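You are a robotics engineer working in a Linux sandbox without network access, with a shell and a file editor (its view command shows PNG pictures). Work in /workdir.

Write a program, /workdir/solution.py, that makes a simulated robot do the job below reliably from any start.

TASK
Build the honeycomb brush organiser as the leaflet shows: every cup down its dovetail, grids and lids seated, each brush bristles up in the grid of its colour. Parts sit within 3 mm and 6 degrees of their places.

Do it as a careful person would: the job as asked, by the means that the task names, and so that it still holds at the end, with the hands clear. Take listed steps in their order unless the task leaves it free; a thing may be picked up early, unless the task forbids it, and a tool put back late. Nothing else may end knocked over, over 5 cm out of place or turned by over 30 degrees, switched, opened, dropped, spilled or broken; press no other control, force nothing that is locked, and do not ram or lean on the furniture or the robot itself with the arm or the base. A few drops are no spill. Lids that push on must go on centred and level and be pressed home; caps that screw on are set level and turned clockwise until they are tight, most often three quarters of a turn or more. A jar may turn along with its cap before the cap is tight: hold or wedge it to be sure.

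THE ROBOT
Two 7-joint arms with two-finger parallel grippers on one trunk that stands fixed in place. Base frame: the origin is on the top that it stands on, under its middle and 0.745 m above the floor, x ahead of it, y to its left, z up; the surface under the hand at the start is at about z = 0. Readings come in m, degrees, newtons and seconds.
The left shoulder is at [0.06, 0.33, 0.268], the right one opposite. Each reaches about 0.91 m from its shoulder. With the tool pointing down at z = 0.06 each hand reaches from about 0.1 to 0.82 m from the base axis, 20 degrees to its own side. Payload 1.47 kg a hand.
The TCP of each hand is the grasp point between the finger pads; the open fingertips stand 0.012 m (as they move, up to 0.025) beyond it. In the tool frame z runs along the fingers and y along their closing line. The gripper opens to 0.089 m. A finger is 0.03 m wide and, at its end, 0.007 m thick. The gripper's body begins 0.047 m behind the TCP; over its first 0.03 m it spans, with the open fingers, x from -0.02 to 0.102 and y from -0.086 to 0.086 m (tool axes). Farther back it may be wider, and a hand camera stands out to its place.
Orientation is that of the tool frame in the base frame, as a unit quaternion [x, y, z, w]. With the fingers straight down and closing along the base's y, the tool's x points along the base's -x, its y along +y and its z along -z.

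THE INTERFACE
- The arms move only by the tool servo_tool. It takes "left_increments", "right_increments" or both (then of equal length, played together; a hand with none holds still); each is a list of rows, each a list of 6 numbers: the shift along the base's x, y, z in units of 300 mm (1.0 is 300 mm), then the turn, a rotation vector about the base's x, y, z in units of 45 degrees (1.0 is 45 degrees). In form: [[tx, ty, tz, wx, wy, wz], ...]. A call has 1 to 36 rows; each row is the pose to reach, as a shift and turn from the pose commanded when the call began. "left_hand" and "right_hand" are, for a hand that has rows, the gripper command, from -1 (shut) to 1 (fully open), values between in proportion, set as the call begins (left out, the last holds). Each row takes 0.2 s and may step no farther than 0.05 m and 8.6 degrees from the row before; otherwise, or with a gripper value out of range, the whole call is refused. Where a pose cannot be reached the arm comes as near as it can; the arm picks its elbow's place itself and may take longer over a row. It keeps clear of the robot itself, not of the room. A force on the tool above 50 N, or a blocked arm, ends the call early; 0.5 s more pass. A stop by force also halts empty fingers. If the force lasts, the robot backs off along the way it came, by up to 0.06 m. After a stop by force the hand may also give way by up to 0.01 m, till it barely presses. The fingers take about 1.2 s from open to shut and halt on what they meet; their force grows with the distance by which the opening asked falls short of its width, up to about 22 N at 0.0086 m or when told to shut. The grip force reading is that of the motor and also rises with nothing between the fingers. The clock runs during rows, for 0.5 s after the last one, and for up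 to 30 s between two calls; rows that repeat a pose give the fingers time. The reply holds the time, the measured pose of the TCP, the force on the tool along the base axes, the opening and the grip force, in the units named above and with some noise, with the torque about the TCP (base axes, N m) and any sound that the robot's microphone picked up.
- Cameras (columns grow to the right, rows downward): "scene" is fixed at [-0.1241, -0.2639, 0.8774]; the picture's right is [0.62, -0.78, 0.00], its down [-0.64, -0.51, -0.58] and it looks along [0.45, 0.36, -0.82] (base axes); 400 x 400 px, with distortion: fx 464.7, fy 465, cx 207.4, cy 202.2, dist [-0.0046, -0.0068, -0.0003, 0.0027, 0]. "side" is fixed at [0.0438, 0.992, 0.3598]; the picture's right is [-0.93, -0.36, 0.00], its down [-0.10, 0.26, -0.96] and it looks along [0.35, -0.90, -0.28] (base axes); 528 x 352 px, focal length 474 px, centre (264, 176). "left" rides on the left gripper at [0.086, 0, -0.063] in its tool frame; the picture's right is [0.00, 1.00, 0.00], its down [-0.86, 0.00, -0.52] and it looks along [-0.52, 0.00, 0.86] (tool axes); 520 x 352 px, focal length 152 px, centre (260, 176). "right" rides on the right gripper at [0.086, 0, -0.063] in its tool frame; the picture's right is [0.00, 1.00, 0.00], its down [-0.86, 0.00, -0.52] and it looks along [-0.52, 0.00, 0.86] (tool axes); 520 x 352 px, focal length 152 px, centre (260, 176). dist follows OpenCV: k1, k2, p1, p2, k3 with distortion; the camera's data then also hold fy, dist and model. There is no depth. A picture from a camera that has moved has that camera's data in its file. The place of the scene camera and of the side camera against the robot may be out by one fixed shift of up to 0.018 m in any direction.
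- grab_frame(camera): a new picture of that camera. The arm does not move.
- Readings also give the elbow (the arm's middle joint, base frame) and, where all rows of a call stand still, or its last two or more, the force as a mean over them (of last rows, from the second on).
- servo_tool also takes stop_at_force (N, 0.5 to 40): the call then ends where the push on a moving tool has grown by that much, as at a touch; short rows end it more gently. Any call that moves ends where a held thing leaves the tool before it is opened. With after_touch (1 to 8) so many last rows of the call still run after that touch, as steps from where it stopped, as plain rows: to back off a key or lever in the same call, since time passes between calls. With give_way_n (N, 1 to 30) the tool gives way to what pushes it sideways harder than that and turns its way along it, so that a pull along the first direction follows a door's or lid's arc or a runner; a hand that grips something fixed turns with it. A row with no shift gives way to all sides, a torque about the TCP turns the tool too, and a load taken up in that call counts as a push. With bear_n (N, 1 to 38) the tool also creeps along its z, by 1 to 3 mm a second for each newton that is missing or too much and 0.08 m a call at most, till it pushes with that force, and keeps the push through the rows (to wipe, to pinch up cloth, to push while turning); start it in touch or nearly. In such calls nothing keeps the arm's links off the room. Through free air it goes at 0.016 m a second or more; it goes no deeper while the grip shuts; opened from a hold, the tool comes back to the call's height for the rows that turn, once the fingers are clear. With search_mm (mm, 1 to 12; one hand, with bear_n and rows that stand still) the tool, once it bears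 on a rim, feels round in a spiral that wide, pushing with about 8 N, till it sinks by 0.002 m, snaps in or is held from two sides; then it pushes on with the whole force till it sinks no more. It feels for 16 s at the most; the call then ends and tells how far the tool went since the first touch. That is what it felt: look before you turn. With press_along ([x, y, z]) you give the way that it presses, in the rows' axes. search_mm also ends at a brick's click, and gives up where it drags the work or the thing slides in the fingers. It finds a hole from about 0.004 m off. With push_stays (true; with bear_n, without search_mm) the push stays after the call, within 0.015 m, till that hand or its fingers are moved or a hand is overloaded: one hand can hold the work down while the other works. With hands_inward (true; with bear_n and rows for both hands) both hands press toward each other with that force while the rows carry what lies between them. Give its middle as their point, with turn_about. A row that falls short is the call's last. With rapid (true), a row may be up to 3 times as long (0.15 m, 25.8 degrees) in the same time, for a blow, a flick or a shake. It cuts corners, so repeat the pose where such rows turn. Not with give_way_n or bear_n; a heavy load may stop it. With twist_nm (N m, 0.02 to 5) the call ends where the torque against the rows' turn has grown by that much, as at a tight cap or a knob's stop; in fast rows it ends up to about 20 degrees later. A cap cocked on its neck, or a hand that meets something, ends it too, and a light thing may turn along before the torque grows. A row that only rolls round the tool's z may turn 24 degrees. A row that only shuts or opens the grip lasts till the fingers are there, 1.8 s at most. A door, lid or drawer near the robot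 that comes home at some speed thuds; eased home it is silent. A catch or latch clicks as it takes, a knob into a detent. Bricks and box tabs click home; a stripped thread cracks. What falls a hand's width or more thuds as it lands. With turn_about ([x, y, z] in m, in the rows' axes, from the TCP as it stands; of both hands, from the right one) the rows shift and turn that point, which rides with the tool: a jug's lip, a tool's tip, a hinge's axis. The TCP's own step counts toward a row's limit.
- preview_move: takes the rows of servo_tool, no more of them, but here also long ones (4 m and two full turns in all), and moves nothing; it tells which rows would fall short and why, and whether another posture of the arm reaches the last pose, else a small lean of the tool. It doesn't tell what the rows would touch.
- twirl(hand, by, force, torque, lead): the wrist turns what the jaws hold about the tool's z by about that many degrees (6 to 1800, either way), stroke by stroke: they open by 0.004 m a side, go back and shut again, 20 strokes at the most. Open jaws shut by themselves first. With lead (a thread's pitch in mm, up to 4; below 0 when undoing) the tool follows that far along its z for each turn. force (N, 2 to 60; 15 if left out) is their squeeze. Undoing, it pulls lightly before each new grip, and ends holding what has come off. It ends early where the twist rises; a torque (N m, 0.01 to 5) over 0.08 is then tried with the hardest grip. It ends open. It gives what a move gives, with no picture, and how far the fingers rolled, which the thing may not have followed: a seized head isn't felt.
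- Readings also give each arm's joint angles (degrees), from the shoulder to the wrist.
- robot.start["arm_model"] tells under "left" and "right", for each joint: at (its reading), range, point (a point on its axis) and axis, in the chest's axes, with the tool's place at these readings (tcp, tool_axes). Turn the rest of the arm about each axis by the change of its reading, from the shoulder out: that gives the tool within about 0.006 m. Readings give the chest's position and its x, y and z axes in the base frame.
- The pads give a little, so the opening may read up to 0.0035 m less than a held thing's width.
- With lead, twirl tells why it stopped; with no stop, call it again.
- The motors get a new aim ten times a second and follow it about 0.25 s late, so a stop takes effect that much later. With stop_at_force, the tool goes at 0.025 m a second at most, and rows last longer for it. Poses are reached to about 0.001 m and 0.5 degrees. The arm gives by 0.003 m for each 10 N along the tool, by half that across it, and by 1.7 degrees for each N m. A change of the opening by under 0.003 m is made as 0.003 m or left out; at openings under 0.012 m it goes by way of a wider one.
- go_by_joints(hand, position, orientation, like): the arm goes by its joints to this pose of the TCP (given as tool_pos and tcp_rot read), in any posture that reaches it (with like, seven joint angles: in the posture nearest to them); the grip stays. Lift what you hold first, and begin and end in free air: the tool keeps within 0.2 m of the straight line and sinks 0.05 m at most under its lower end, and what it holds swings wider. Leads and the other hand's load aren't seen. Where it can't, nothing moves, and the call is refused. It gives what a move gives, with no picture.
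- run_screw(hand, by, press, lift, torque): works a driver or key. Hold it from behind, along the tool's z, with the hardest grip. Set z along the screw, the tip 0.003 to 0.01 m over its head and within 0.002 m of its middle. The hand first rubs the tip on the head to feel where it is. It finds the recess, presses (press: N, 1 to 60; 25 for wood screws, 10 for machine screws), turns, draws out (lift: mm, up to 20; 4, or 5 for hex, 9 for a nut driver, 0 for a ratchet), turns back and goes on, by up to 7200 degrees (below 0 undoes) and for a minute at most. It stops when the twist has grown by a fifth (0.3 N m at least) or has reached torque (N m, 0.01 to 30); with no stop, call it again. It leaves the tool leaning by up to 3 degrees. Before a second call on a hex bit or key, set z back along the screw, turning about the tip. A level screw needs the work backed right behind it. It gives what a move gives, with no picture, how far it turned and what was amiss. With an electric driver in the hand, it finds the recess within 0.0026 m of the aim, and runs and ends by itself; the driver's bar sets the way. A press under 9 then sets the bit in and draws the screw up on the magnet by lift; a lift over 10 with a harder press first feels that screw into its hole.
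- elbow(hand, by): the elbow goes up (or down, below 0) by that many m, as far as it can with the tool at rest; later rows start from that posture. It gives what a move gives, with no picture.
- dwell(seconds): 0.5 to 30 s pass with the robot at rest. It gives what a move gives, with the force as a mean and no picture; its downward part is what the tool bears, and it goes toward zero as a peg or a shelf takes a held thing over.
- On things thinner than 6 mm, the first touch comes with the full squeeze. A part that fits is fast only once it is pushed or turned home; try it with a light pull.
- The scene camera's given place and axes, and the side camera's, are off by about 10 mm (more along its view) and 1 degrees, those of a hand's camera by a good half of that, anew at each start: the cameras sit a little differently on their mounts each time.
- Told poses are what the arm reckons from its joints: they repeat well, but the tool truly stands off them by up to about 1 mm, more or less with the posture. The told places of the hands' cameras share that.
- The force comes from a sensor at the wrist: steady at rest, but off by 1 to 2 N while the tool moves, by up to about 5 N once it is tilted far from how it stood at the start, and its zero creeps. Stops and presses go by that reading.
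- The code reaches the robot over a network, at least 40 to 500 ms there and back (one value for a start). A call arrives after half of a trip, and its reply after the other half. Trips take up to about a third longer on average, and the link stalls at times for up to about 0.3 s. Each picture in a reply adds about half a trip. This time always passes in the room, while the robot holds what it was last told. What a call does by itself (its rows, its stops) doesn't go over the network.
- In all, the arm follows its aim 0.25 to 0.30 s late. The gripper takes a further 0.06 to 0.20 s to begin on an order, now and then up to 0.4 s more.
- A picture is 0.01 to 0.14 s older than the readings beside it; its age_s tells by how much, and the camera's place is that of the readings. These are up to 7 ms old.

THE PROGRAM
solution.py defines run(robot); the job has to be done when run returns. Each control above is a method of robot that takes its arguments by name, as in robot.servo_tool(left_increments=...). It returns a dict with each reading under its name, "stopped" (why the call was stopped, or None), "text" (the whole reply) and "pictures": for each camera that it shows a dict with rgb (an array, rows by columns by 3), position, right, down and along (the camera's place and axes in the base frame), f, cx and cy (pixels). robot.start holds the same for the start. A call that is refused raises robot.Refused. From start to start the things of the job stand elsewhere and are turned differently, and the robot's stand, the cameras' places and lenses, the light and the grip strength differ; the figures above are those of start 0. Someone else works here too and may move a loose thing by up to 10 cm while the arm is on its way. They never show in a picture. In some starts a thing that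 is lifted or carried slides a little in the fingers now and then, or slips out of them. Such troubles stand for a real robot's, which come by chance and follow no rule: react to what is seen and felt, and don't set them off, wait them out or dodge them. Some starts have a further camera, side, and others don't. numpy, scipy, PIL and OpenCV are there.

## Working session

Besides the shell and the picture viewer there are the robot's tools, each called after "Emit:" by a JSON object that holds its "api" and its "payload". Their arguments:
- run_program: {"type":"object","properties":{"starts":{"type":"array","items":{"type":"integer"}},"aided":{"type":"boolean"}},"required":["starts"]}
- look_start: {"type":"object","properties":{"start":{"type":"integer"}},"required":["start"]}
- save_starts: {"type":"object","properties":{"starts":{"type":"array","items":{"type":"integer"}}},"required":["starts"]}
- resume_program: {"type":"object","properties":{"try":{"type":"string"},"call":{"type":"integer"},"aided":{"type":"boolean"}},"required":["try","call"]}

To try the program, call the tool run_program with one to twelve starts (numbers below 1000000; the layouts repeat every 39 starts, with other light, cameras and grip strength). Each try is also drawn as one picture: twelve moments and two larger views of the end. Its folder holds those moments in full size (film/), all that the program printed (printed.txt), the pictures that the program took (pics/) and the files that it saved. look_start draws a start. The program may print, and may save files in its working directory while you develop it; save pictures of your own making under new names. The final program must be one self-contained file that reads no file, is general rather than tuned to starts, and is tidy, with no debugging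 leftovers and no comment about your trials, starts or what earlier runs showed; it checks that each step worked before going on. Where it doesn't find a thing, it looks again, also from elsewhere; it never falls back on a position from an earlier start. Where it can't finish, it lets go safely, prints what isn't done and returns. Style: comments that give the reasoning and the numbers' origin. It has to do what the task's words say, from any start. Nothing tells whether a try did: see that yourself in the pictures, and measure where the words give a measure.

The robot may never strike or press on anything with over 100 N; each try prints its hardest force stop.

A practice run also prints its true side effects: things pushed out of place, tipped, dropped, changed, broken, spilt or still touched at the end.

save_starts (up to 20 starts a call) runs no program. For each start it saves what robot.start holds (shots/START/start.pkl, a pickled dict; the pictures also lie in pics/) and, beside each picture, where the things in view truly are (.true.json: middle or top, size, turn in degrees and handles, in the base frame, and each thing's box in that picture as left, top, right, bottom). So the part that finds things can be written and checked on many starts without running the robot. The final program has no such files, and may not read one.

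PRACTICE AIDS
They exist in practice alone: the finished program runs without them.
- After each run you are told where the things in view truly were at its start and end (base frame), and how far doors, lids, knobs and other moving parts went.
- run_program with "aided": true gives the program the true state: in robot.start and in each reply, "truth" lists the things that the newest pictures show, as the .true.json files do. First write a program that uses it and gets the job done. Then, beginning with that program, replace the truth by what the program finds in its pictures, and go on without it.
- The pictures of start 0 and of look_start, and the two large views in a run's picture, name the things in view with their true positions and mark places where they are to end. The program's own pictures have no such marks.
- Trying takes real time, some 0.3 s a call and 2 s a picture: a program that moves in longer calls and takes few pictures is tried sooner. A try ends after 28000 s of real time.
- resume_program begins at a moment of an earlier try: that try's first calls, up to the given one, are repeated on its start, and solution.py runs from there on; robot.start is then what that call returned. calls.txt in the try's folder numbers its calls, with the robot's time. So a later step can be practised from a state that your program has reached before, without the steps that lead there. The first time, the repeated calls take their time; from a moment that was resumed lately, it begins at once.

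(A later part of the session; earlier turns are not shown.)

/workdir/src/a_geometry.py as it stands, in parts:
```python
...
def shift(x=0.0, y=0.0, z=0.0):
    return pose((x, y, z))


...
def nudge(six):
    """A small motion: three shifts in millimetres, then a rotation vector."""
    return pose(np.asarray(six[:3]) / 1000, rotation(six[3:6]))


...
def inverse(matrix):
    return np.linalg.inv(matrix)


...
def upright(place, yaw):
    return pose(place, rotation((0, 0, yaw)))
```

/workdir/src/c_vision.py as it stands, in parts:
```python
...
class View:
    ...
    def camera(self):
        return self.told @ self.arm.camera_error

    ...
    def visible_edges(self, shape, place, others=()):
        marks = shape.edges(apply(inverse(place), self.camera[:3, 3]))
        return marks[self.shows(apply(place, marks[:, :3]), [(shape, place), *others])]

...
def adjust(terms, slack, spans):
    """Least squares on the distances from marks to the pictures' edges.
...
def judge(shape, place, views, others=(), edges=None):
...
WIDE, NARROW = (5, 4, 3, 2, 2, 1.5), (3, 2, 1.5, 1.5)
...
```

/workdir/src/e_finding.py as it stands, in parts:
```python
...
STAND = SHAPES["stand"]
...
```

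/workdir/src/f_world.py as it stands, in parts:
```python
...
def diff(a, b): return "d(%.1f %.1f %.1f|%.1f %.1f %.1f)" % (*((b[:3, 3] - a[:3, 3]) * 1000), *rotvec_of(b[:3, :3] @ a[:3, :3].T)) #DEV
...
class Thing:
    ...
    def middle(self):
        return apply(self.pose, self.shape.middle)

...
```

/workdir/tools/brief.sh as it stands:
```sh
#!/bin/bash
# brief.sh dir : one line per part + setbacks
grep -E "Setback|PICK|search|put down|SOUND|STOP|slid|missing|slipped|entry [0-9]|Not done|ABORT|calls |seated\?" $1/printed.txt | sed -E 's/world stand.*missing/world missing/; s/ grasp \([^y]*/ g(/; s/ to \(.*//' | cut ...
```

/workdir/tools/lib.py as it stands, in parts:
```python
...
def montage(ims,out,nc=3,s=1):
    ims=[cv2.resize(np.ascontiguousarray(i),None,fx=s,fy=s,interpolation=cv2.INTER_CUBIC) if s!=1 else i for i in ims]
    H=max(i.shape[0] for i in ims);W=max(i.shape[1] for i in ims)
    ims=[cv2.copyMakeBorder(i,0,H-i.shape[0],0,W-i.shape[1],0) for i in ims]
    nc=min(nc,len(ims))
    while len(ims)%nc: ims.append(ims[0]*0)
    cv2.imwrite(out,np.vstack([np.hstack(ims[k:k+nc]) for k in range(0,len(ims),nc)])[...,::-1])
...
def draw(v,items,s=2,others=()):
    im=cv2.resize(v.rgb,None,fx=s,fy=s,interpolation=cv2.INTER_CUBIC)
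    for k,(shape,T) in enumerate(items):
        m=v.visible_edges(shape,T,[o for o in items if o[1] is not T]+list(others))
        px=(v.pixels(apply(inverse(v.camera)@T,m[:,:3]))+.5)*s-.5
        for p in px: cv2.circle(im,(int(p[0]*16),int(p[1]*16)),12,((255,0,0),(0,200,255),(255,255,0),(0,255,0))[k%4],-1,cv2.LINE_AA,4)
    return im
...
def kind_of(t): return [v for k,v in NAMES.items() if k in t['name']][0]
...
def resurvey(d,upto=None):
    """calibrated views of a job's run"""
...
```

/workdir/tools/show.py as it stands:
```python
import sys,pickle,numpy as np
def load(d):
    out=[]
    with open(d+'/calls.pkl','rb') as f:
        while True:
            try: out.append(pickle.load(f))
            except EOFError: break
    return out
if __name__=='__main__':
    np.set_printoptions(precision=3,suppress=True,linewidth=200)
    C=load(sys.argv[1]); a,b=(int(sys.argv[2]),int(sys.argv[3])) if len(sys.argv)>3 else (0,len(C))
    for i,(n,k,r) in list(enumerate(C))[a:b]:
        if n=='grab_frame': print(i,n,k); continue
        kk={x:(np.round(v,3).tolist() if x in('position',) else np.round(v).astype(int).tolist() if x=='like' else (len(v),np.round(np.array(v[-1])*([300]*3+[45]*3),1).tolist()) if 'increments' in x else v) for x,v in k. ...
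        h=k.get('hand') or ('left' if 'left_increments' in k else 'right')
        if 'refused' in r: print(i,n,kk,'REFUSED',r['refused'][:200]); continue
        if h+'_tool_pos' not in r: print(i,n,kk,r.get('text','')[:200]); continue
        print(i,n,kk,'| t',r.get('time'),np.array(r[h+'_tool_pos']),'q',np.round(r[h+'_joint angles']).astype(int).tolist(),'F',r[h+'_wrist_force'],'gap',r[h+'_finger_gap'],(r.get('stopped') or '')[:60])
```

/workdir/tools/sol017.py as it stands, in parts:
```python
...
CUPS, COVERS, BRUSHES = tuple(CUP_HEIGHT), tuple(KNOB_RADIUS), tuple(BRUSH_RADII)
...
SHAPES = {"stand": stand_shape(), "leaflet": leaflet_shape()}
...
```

```bash
cd /workdir; for s in 25 9; do echo == $s; tools/brief.sh runs/021_start$s 130 | grep -v "seated?\|brush slide" | head -42; done
```

```text
== 25
69 world missing ['black brush']
109 world missing []
130 PICK tall (0.222 0.358 0.007 y-57 t0) left g(y30 t15) cost 0.2 0.6 0.1 
   STOP 76 servo_tool stopped in row 7 (left hand): the held thing left the tool; the commanded pose is now the measured one
Setback: the left hand was stopped on its way.
The part has slipped out of the fingers.
154 world missing []
186 PICK tall (0.445 0.362 0.020 y-68 t57) left g(y-90 t60) cost 1.0 0.0 0.1 
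240 PICK tall (0.219 0.359 0.016 y-58 t43) left g(y90 t60) cost 1.0 0.7 0.1 
285 put down tall (0.433 0.300 0.000 y180 t0)
291 slid
300 PICK tall (0.434 0.302 -0.002 y180 t1) left g(y30 t0) cost 0.3 0.0 0.5 
Setback: something is in the way of the tall.
Setback: something is in the way of the tall.
Setback: the tall is not seated.
370 world missing []
383 PICK tall (0.346 0.227 0.012 y-149 t1) left g(y30 t0) cost 0.3 0.5 0.0 
Setback: the tall does not go down into its place.
Setback: the tall does not go down into its place.
450 PICK medium (0.385 0.474 0.007 y168 t0) left g(y-150 t0) cost 0.3 0.0 1.1 
493 PICK medium (0.204 0.533 0.004 y5 t14) left g(y-30 t15) cost 0.2 0.5 0.3 
Setback: the medium does not go down into its place.
557 PICK low (0.437 0.574 0.005 y17 t14) left g(y30 t0) cost 0.0 0.0 1.6 
Setback: the low is not seated.
618 world missing ['low']
618 PICK low (0.322 0.582 0.006 y-166 t1) left g(y-150 t0) cost 0.6 0.0 1.3 
   STOP 405 servo_tool stopped in row 8 (left hand): the held thing left the tool; the commanded pose is now the measured one
   SOUND 405 heard: thud
Setback: the left hand was stopped on its way.
The part has slipped out of the fingers.
647 world missing ['low']
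665 PICK low (0.362 0.621 0.025 y-112 t89) left g(y180 t60) cost 3.0 0.0 0.0 
690 put down low (0.432 0.298 0.000 y135 t0)
710 PICK low (0.434 0.297 -0.002 y135 t2) left g(y30 t0) cost 0.3 0.0 1.3 
Setback: the low does not go down into its place.
Setback: the low does not go down into its place.
786 slid
Setback: the low does not go down into its place.
Setback: the low does not go down into its place.
834 put down low (0.438 0.292 0.000 y-45 t0)
850 PICK low (0.438 0.293 -0.002 y-46 t1) left g(y30 t0) cost 0.3 0.0 1.6 
Setback: the low does not find its way in.
== 9
72 world missing ['purple grid']
148 world missing []
165 PICK tall (0.223 0.382 0.008 y101 t0) left g(y30 t30) cost 0.3 0.2 0.0 
245 world missing []
Setback: no grasp fits a tall.
303 world missing []
Setback: no grasp fits a tall.
347 world missing []
Setback: no grasp fits a tall.
394 world missing []
Setback: no grasp fits a tall.
438 world missing []
Setback: no grasp fits a tall.
482 world missing []
Setback: no grasp fits a tall.
527 world missing []
Setback: no grasp fits a tall.
572 world missing []
Setback: no grasp fits a tall.
616 world missing []
Setback: no grasp fits a tall.
625 PICK medium (0.277 0.472 0.008 y85 t0) left g(y30 t15) cost 0.2 0.6 0.5 F
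664 PICK medium (0.362 0.483 0.008 y3 t0) left g(y-30 t0) cost 0.0 0.0 0.9 
709 PICK low (0.381 0.572 0.007 y-137 t0) left g(y-30 t0) cost 0.0 0.6 0.8 F
   STOP 310 go_by_joints stopped (left hand): the held thing left the tool; the commanded pose is now the measured one
   SOUND 310 heard: thud
Setback: the left arm was stopped in its swing.
The part has slipped out of the fingers.
741 world missing []
741 PICK low (0.450 0.499 0.000 y-147 t0) left g(y-30 t0) cost 0.0 0.6 0.8 F
768 slid
782 PICK low (0.241 0.583 0.008 y-169 t1) left g(y-30 t0) cost 0.0 0.0 0.0 
803 put down low (0.422 0.288 0.000 y135 t0)
816 PICK low (0.422 0.288 -0.000 y135 t0) left g(y30 t0) cost 0.3 0.6 0.7 F
851 PICK lid (0.216 0.016 0.007 y-179 t20) left g(y180 t15) cost 0.5 0.0 1.3 
891 PICK lid (0.250 -0.075 0.008 y30 t1) left g(y-120 t15) cost 0.5 0.0 0.8 
924 PICK lid (0.249 -0.155 0.007 y90 t1) left g(y180 t15) cost 0.5 0.0 0.4 
943 slid
956 PICK lid (0.312 -0.135 0.008 y30 t1) left g(y180 t15) cost 0.5 0.0 0.3 
987 PICK black grid (0.370 0.008 0.007 y93 t1) left g(y-120 t0) cost 0.0 0.0 0.5 
1016 PICK black brush (0.365 -0.067 0.009 y-0 t1) left g(y180 t35) cost 0.0 0.0 0.6 
1050 PICK black brush (0.366 -0.156 0.009 y-6 t0) left g(y180 t35) cost 0.0 0.0 0.1 
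```

```bash
cd /workdir && for s in 4 22; do echo == $s; tools/brief.sh runs/021_start$s 110 | grep -v "seated?\|brush slide" | grep -B1 "Setback\|put down\|slipped\|SOUND" | grep -v "^--" | head -44; done
```

```text
== 4
160 PICK tall (0.225 0.353 -0.001 y89 t0) left g(y30 t60) cost 0.7 0.0 0.2 
Setback: the tall does not go down into its place.
Setback: the tall does not go down into its place.
Setback: the tall does not go down into its place.
Setback: the tall does not go down into its place.
285 put down tall (0.322 0.082 0.000 y-135 t0)
Setback: the tall is not where it was.
344 PICK tall (0.401 0.353 0.026 y-23 t90) left g(y-60 t60) cost 2.7 0.0 0.1 
389 put down tall (0.328 0.322 0.000 y-45 t0)
469 PICK tall (0.312 0.049 0.030 y-126 t91) left g(y-0 t30) cost 2.3 0.7 0.0 
502 put down tall (0.330 0.313 0.000 y-90 t0)
577 PICK medium (0.233 0.471 0.005 y10 t12) left g(y30 t0) cost 0.0 0.6 0.5 F
Setback: the left arm cannot swing there: it found no way there; nothing moved.
   STOP 295 go_by_joints stopped (left hand): the held thing left the tool; the commanded pose is now the meas
   SOUND 295 heard: thud
Setback: the left arm was stopped in its swing.
The part has slipped out of the fingers.
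692 PICK medium (0.409 0.417 0.033 y-10 t89) left g(y-60 t45) cost 2.5 0.0 0.0 
721 put down medium (0.327 0.310 0.000 y0 t0)
779 PICK low (0.312 0.587 0.008 y151 t0) left g(y-150 t0) cost 0.3 0.6 0.9 F
Setback: the left arm cannot swing there: it found no way there; nothing moved.
1012 slid
Setback: the lid or its place has shifted.
== 22
   STOP 218 servo_tool stopped in row 8 (left hand): the held thing left the tool; the commanded pose is now t
   SOUND 218 heard: thud
Setback: the left hand was stopped on its way.
   STOP 219 servo_tool stopped in row 1 (left hand): the held thing left the tool; the commanded pose is now t
The part has slipped out of the fingers.
397 PICK low (0.494 0.643 0.025 y34 t88) left g(y60 t60) cost 2.7 0.0 0.0 
419 put down low (0.462 0.332 0.000 y-135 t0)
504 PICK purple grid (0.314 0.007 0.007 y-6 t0) left g(y-90 t0) cost 0.0 0.0 0.3 
Setback: the purple grid does not find its way in.
Setback: the purple grid does not find its way in.
Setback: the purple grid does not find its way in.
Setback: the purple grid does not find its way in.
720 put down purple grid (0.460 0.080 0.000 y45 t0)
732 PICK purple grid (0.462 0.081 -0.001 y45 t0) left g(y-90 t0) cost 0.0 0.0 0.3 
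Setback: the purple grid does not find its way in.
Setback: the purple grid does not find its way in.
Setback: the purple grid does not find its way in.
```

```bash
cd /workdir && sed -n '/^240 PICK/,/^493 PICK/p' runs/021_start25/printed.txt | grep -v "travel\|  free\| rail \[" | sed -E 's/world stand(\([^)]*\)).*missing/world \1 missing/' | cut -c1-150 | head -110
```

```text
240 PICK tall (0.219 0.359 0.016 y-58 t43) left grasp (-0.000 0.010 0.076 y90 t60) cost 1.0 0.7 0.1  to (0.433 0.300 0.000 y180 t0)
274 sight tall 0.64 74 like 1.00 d(1.5 1.5 0.3|0.3 -1.1 2.2)
276 sight tall 0.70 44 like 1.00 d(0.5 1.0 1.1|0.1 -0.6 0.8)
281 down d(-0.3 -0.6 -0.0|-0.2 -0.4 -0.3) [-0.6 -0.4 -0.6]
283 grip 0.0513 [-0.2 -0.1  0.1]
285 put down tall (0.433 0.300 0.000 y180 t0)
291 slid
291 held tall d(-4.0 1.2 8.1|0.0 -8.0 0.3) TRUE(-0.7 -0.0 0.0 t7/7.8)
300 sight tall 0.53 84 like 1.00 d(0.9 0.5 -2.4|-1.2 -0.0 -0.5)
300 PICK tall (0.434 0.302 -0.002 y180 t1) left grasp (-0.003 -0.002 0.103 y30 t0) cost 0.3 0.0 0.5  to (0.346 0.226 0.026 y-150 t0)
305 sight tall 0.49 76 like 1.00 d(-0.1 -0.4 -0.2|0.3 0.6 1.1)
307 sight tall 0.55 81 like 1.00 d(-1.0 -0.1 1.5|0.2 0.3 -0.1)
310 down d(0.3 -0.0 0.5|0.2 0.1 0.0) [-0.3  0.   0.1]
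312 grip 0.0513 [-0.4  0.1  0.4]
316 held tall d(-1.2 1.1 -0.2|0.2 -0.5 -0.0) TRUE(1.2 -0.3 -1.2 t1/0.6)
316 stand 0.55 164 d(-0.5 -0.1 -0.0|0.0 -0.0 -2.3)
318 held tall d(-1.3 1.1 -0.2|0.2 -0.5 -0.0) TRUE(0.6 0.0 -1.3 t0/0.4)
318 stand 0.54 167 d(0.0 -0.1 0.0|0.0 -0.0 1.1)
Setback: something is in the way of the tall.
323 held tall d(-1.3 1.0 -0.3|0.3 -0.5 0.0) TRUE(-0.1 -0.7 -0.9 t0/0.1)
323 stand 0.53 163 d(-0.3 0.0 -0.0|0.0 -0.0 -1.0)
325 held tall d(-1.5 1.0 -0.2|0.3 -0.6 0.0) TRUE(0.6 -0.1 -1.4 t0/0.3)
325 stand 0.53 167 d(0.0 0.1 -0.0|0.0 -0.0 0.1)
Setback: something is in the way of the tall.
330 held tall d(-1.2 0.9 -0.3|0.3 -0.5 0.1) TRUE(-0.4 -0.5 -0.6 t0/0.4)
330 stand 0.54 163 d(-0.1 -0.2 -0.0|0.0 -0.0 0.1)
332 held tall d(-1.4 0.9 -0.2|0.3 -0.6 0.0) TRUE(0.5 -0.3 -1.2 t1/0.2)
332 stand 0.52 167 d(0.4 0.2 0.0|0.0 -0.0 -0.2)
337 entry [0. 0. 0.] d(-0.4 0.5 0.8|-0.2 0.1 0.3) [ 0.   0.2 -0.6]
339 lower 5 d(-1.1 1.3 12.5|0.1 0.2 0.3) [-1.9  1.9 -1.6]
340 lower 12 d(-0.9 1.2 1.8|0.1 0.5 0.2) [-3.   3.1  2.1]
345 stand 0.44 163 d(0.5 -0.1 0.0|0.0 0.0 -0.7)
345 seated? tall 0.50 66 d(-1.9 3.4 -1.3|-1.1 0.5 3.4) home 0.30 d(-0.2 0.3 -0.0|-0.0 0.0 0.4)
360 seated? tall 0.45 453 d(-1.9 3.9 -2.0|0.6 -0.3 5.0) home 0.38 d(-0.6 0.2 -0.0|0.0 -0.0 3.2)
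Setback: the tall is not seated.
370 world (0.300 0.200 -0.000 y-93 t0) missing []
383 PICK tall (0.346 0.227 0.012 y-149 t1) left grasp (-0.003 -0.002 0.103 y30 t0) cost 0.3 0.5 0.0  to (0.347 0.224 0.029 y-153 t0)
386 sight tall 0.46 65 like 1.00 d(-0.8 0.4 -1.3|-0.4 1.0 1.3)
388 sight tall 0.53 65 like 0.82 d(-0.0 1.5 0.0|0.6 -0.2 -0.7)
390 down d(0.1 -0.0 0.1|0.1 0.4 0.4) [0.3 0.1 0. ]
391 grip 0.0513 [0.3 0.2 0.3]
394 held tall d(0.3 0.2 -0.8|0.7 0.1 -0.2) TRUE(0.9 -0.8 -1.6 t1/0.7)
394 stand 0.49 163 d(-0.8 0.1 -0.0|0.0 -0.0 -1.8)
396 held tall d(0.1 0.2 -0.8|0.7 0.0 -0.2) TRUE(0.7 0.2 -1.3 t1/0.4)
396 stand 0.49 167 d(0.1 -0.0 -0.0|0.0 -0.0 0.4)
401 entry [0. 0. 0.] d(0.3 0.3 0.3|0.3 0.2 0.1) [1.1 3.1 0. ]
403 lower 5 d(-0.5 0.8 53.4|0.0 0.3 0.1) [0.  1.3 0.3]
405 lower 12 d(0.1 1.9 24.1|0.4 0.8 -0.1) [-0.8  1.4  1. ]
406 lower 25 d(0.9 3.1 23.4|0.4 0.8 -0.1) [-1.6  0.8  2.1]
Setback: the tall does not go down into its place.
410 held tall d(1.4 0.7 -1.1|0.5 1.1 -0.0) TRUE(0.8 -0.4 -1.0 t1/1.0)
410 stand 0.46 164 d(0.3 -0.2 0.0|0.0 0.0 -0.7)
412 held tall d(1.4 0.7 -0.8|0.4 1.2 0.0) TRUE(0.6 -0.3 -1.8 t0/0.6)
412 stand 0.45 167 d(0.4 0.0 0.0|0.0 0.0 0.6)
417 entry [0. 0. 0.] d(-0.1 0.4 0.4|0.1 -0.3 0.1) [ 0.8  2.  -0.2]
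418 lower 5 d(0.1 0.2 58.0|0.5 0.1 -0.1) [0.1 1.1 0.4]
421 lower 10 d(-1.2 1.2 28.6|0.9 0.3 -0.1) [ 0.2  3.5 -2.2]
422 lower 12 d(-0.6 1.2 28.3|0.8 0.6 -0.3) [-0.3  1.4 -0.1]
423 lower 25 d(0.9 2.7 27.5|0.9 0.7 -0.2) [-0.9  3.3  1.5]
Setback: the tall does not go down into its place.
427 held tall d(2.6 1.1 -1.2|0.2 2.1 0.1) TRUE(1.0 0.0 -1.7 t1/1.1)
427 stand 0.48 164 d(-0.0 -0.5 0.0|0.0 0.0 -0.0)
429 held tall d(2.7 1.1 -0.9|0.2 2.3 0.1) TRUE(0.8 -0.4 -2.0 t0/0.2)
429 stand 0.43 168 d(-0.2 0.4 0.0|0.0 -0.0 0.1)
432 entry [0. 0. 0.] d(0.1 0.3 -0.1|0.1 -0.1 0.1) [ 0.4  1.3 -0.6]
434 lower 5 d(0.3 0.6 39.9|0.0 0.1 0.0) [-0.3  0.6 -0.4]
436 lower 12 d(-0.4 2.1 1.0|0.4 0.6 -0.2) [-0.9  1.3  2.3]
440 stand 0.42 175 d(0.5 -0.3 0.0|0.0 0.0 -0.7)
440 seated? tall 0.52 60 d(-1.2 2.6 -1.9|-0.2 0.5 0.1) home 0.37 d(-0.3 -0.3 0.0|0.0 0.0 0.3)
440 rail after [0, -3, 0, 0, 0, 0] mouth 12
450 PICK medium (0.385 0.474 0.007 y168 t0) left grasp (-0.003 -0.002 0.070 y-150 t0) cost 0.3 0.0 1.1  to (0.305 0.252 0.012 y-95 t0)
455 sight medium 0.54 75 like 1.00 d(0.6 0.1 0.2|-0.3 -0.7 0.1)
457 sight medium 0.56 79 like 1.00 d(0.2 -0.1 1.0|0.4 0.1 0.2)
460 down d(0.5 0.2 0.1|-0.0 -0.2 0.2) [-0.3  0.   0.4]
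462 grip 0.0513 [-0.3  0.   0.5]
468 held medium d(-0.0 0.6 -0.0|0.3 -0.5 0.1) TRUE(0.2 0.1 -0.7 t1/0.5)
468 stand 0.56 33 d(-0.4 -0.5 -0.0|0.0 -0.0 0.2)
470 held medium d(-0.2 0.7 0.2|0.1 -0.2 0.2) TRUE(0.1 1.0 -0.9 t1/0.4)
470 stand 0.56 22 d(-0.7 -0.7 -0.0|0.0 -0.0 0.5)
474 entry [0. 0. 0.] d(-0.1 -0.2 0.3|-0.0 0.1 0.1) [ 0.3  0.4 -0.2]
475 lower 5 d(-0.4 0.2 52.1|-0.0 0.1 0.1) [-0.1  0.2  0. ]
478 lower 12 d(-0.9 0.2 0.1|0.2 0.3 -0.0) [-4.3  0.6  9.3]
484 stand 0.40 176 d(-0.7 0.9 -0.0|0.0 0.0 -0.2)
484 seated? medium 0.46 71 d(-1.0 -1.3 -2.9|1.4 -0.2 -0.0) home 0.42 d(-1.1 -0.5 -0.0|0.0 -0.0 0.3)
484 rail after [0, 0, -1, -2, -3, -2] mouth 12
493 PICK medium (0.204 0.533 0.004 y5 t14) left grasp (-0.008 0.005 0.067 y-30 t15) cost 0.2 0.5 0.3  to (0.295 0.147 0.012 y84 t0)
```

```bash
cd /workdir && grep -H calibrated runs/021_start*/printed.txt | sed 's/runs.021_//; s/.printed.txt//' | cut -c1-130; cat > /tmp/t7.py <<'EOF'
from lib import *
C=load(sys.argv[1]); last=None; t=0
for i,(n,k,r) in enumerate(C):
    t=r.get('time',t)
    for x in r.get('truth') or ():
        if 'stand' in x['name']:
            cur=(tuple(x['centre']),x['yaw'],x['tilt'])
            if cur!=last: print(i,t,cur); last=cur
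EOF
./py /tmp/t7.py runs/021_start25 | head -30; sed -n '/^557 PICK/,/^618 PICK/p' runs/021_start25/printed.txt | grep -v "travel\|  free\| rail \[" | sed -E 's/world stand(\([^)]*\)).*missing/world \1 missing/' | cut -c1-150 | head -30
```

```text
start11:36 calibrated left 8 0.80 (0.322 0.224 0.000 y42 t0) d(-1.5 2.4 12.4|-0.2 -0.1 0.6)
start11:65 calibrated right 5 0.70 (0.322 0.224 0.000 y-78 t0) d(3.1 -4.3 -3.8|0.8 -0.0 0.2)
start14:39 calibrated left 5 0.79 (0.204 0.120 0.000 y46 t0) d(-5.2 -0.4 0.0|-0.1 0.4 0.0)
start14:65 calibrated right 5 0.83 (0.205 0.120 0.000 y-74 t0) d(2.8 0.7 -3.9|-0.4 0.1 0.1)
start22:40 calibrated left 8 0.71 (0.365 0.211 0.000 y30 t0) d(-0.3 0.7 -6.6|0.5 -0.2 0.1)
start22:71 calibrated right 4 0.84 (0.364 0.211 0.000 y-90 t0) d(4.2 -0.7 -7.0|0.3 -0.0 0.0)
start25:38 calibrated left 8 0.64 (0.300 0.200 0.000 y30 t0) d(-2.3 3.8 -1.2|0.6 -0.1 0.2)
start25:69 calibrated right 5 0.82 (0.300 0.200 0.000 y-90 t0) d(-3.6 2.4 -3.5|-0.4 -0.2 0.0)
start36:40 calibrated left 7 0.84 (0.264 0.268 0.000 y30 t0) d(5.1 1.0 6.9|-0.0 -0.2 0.0)
start36:81 calibrated right 4 0.78 (0.264 0.269 0.000 y-90 t0) d(0.8 2.9 1.0|-0.1 0.2 -0.7)
start4:51 calibrated left 6 0.83 (0.201 0.187 0.000 y53 t0) d(-2.1 -9.3 -8.4|-0.7 0.1 0.4)
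start4:90 calibrated right 5 0.80 (0.201 0.187 0.000 y-68 t0) d(1.8 7.8 5.1|-0.6 0.4 -0.5)
start5:38 calibrated left 6 0.70 (0.346 0.193 0.000 y-3 t0) d(-0.9 8.1 -6.1|0.0 0.4 0.2)
start5:68 calibrated right 5 0.85 (0.346 0.193 0.000 y-63 t0) d(-3.4 3.0 -2.3|-0.1 -0.2 0.0)
start9:37 calibrated left 6 0.82 (0.211 0.188 0.000 y10 t0) d(0.7 3.8 -16.1|0.1 0.6 0.1)
start9:72 calibrated right 5 0.74 (0.211 0.188 0.000 y-110 t0) d(4.2 -0.2 0.5|0.3 0.6 -0.4)
0 0.0 ((0.3, 0.2, 0.036), -90.0, 0)
337 537.7 ((0.299, 0.2, 0.036), -91.0, 0)
463 743.0 ((0.3, 0.2, 0.036), -91.0, 0)
464 744.0 ((0.301, 0.2, 0.036), -92.0, 0)
465 745.1 ((0.302, 0.2, 0.036), -92.0, 0)
471 752.4 ((0.302, 0.201, 0.036), -92.0, 0)
473 754.7 ((0.301, 0.2, 0.036), -92.0, 0)
484 765.4 ((0.302, 0.201, 0.036), -92.0, 0)
537 821.8 ((0.302, 0.201, 0.036), -93.0, 0)
578 875.2 ((0.303, 0.202, 0.036), -93.0, 0)
622 934.4 ((0.406, 0.248, 0.036), -88.0, 0)
629 943.0 ((0.406, 0.247, 0.036), -88.0, 0)
557 PICK low (0.437 0.574 0.005 y17 t14) left grasp (-0.003 -0.002 0.048 y30 t0) cost 0.0 0.0 1.6  to (0.257 0.230 0.026 y-36 t0)
563 sight low 0.48 73 like 0.38 d(0.1 0.3 -1.1|1.3 -1.4 -1.5)
565 sight low 0.47 78 like 0.85 d(0.8 -0.8 0.9|-0.5 -0.6 1.1)
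568 down d(-0.4 -0.4 0.6|0.3 0.0 0.1) [-0.1 -0.1  0.2]
570 grip 0.0513 [ 0.  -0.1  0.4]
575 held low d(0.2 1.4 -0.6|0.0 0.4 0.3) TRUE(23.7 -357.3 122.2 t0/0.4)
575 stand 0.41 353 d(-0.7 0.4 0.0|0.0 0.0 -0.3)
577 held low d(0.3 1.4 -0.9|0.1 0.4 0.3) TRUE(27.9 -351.3 81.3 t0/0.1)
577 stand 0.39 300 d(0.1 -0.8 0.0|0.0 -0.0 0.4)
579 held low d(0.4 1.4 -0.8|0.0 0.4 0.3) TRUE(30.9 -353.9 80.5 t0/0.1)
579 stand 0.35 299 d(0.2 0.2 0.0|0.0 -0.0 -0.1)
582 entry [-0.  0.  0.] d(-0.1 -0.3 -0.1|-0.2 0.3 -0.2) [-0.2 -0.2 -0.1]
583 lower 5 d(-0.9 -0.7 38.8|-0.2 0.3 -0.3) [-0.6 -1.5 -0.1]
584 lower 12 d(-1.0 -0.5 38.7|-0.4 0.3 -0.4) [ 0.2 -0.1 -0.2]
587 lower 25 d(-1.8 -1.5 1.6|-0.3 0.3 -0.6) [-4.9 -1.2  5.7]
592 stand 0.38 318 d(-0.2 0.2 0.0|0.0 -0.0 -0.1)
592 seated? low 0.43 58 d(0.2 -2.5 2.8|1.6 -5.3 2.5) home 0.32 d(-1.2 -1.1 -0.0|0.0 -0.0 0.0)
609 seated? low 0.41 331 d(-2.1 -2.2 -2.2|-0.9 1.5 3.5) home 0.37 d(-0.7 -1.4 -0.0|0.0 -0.0 0.6)
Setback: the low is not seated.
618 world (0.299 0.199 0.000 y-96 t0) missing ['low']
618 PICK low (0.322 0.582 0.006 y-166 t1) left grasp (-0.003 -0.002 0.059 y-150 t0) cost 0.6 0.0 1.3  to (0.257 0.230 0.026 y-36 t0)
```

```bash
cd /workdir && cat > /tmp/t8.py <<'EOF'
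from lib import *
d=sys.argv[1]; C,A,V,stand=resurvey(d); arm=A[sys.argv[2]]; tmax=float(sys.argv[3])
T={}
for n,k,r in C[:60]:
    for t in r.get('truth') or (): T.setdefault((t['name'],tuple(np.round(np.array(t['centre'])*50))),t)
items=[]
for t in T.values():
    k=kind_of(t); c=np.array(t['centre'])
    if t['tilt']>1: continue
    if k=='stand': items.append((STAND,upright(c*[1,1,0],t['yaw']))); continue
    items.append((SHAPES[k],upright(c,t['yaw']+(180 if k in CUPS else 0))@shift(-.0031 if k in CUPS else 0,0,-SHAPES[k].middle[2])))
views=[v for v in V if v.arm is arm and v.t<tmax]
print(len(items),len(views))
def show_e(): return diff(np.eye(4),arm.camera_error)
def sup(): return ' '.join('%.2f'%np.mean([judge(s,p,[v],[o for o in items if o[1] is not p]).support for s,p in items if np.linalg.norm(v.camera[:3,3]-p[:3,3])<.36] or [0]) for v in views)
print('run  ',show_e(),sup(),'stand %.2f'%judge(STAND,stand,views).support)
for spans in (WIDE,NARROW,NARROW):
    e=arm.camera_error
    terms=[(v,v.visible_edges(s,p,[o for o in items if o[1] is not p]),lambda x,told=v.told,p=p:inverse(told@e@nudge(x))@p) for v in views for s,p in items if np.linalg.norm(v.camera[:3,3]-p[:3,3])<.4]
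    arm.camera_error=e@nudge(adjust(terms,np.array([6,6,12,1,1,1.]),spans))
print('truth',show_e(),sup(),'stand %.2f'%judge(STAND,stand,views).support)
if len(sys.argv)>4: montage([draw(v,items,2)[100:600,200:840] for v in views[-6:-2]],'v/a.png',2)
EOF
./py /tmp/t8.py runs/021_start25 left 130 1; for s in 22 5 4; do ./py /tmp/t8.py runs/021_start$s left 100; done
```

```text
12 16
run   d(-2.3 3.8 -1.2|0.6 -0.1 0.2) 0.51 0.56 0.59 0.46 0.44 0.44 0.53 0.52 0.58 0.37 0.28 0.21 0.23 0.40 0.29 0.45 stand 0.56
truth d(-2.6 3.8 -1.6|0.5 -0.1 0.2) 0.53 0.56 0.60 0.49 0.44 0.47 0.53 0.52 0.51 0.38 0.28 0.21 0.22 0.44 0.30 0.42 stand 0.57
14 12
run   d(-0.3 0.7 -6.6|0.5 -0.2 0.1) 0.56 0.55 0.50 0.51 0.53 0.59 0.60 0.64 0.50 0.33 0.38 0.10 stand 0.63
truth d(-0.8 0.8 -6.9|0.5 -0.0 0.3) 0.61 0.63 0.55 0.55 0.55 0.61 0.55 0.61 0.42 0.39 0.46 0.12 stand 0.61
13 12
run   d(-0.9 8.1 -6.1|0.0 0.4 0.2) 0.50 0.55 0.48 0.57 0.50 0.57 0.00 0.61 0.72 0.52 0.20 0.20 stand 0.62
truth d(-0.2 9.1 -6.1|0.3 0.2 0.2) 0.61 0.65 0.53 0.62 0.54 0.68 0.00 0.74 0.57 0.44 0.21 0.22 stand 0.64
14 12
run   d(-2.1 -9.3 -8.4|-0.7 0.1 0.4) 0.63 0.75 0.76 0.60 0.68 0.75 0.79 0.76 0.67 0.25 0.47 0.69 stand 0.81
truth d(-1.3 -8.7 -8.8|-0.6 -0.0 0.3) 0.67 0.78 0.75 0.68 0.70 0.76 0.79 0.72 0.68 0.27 0.51 0.70 stand 0.80
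```

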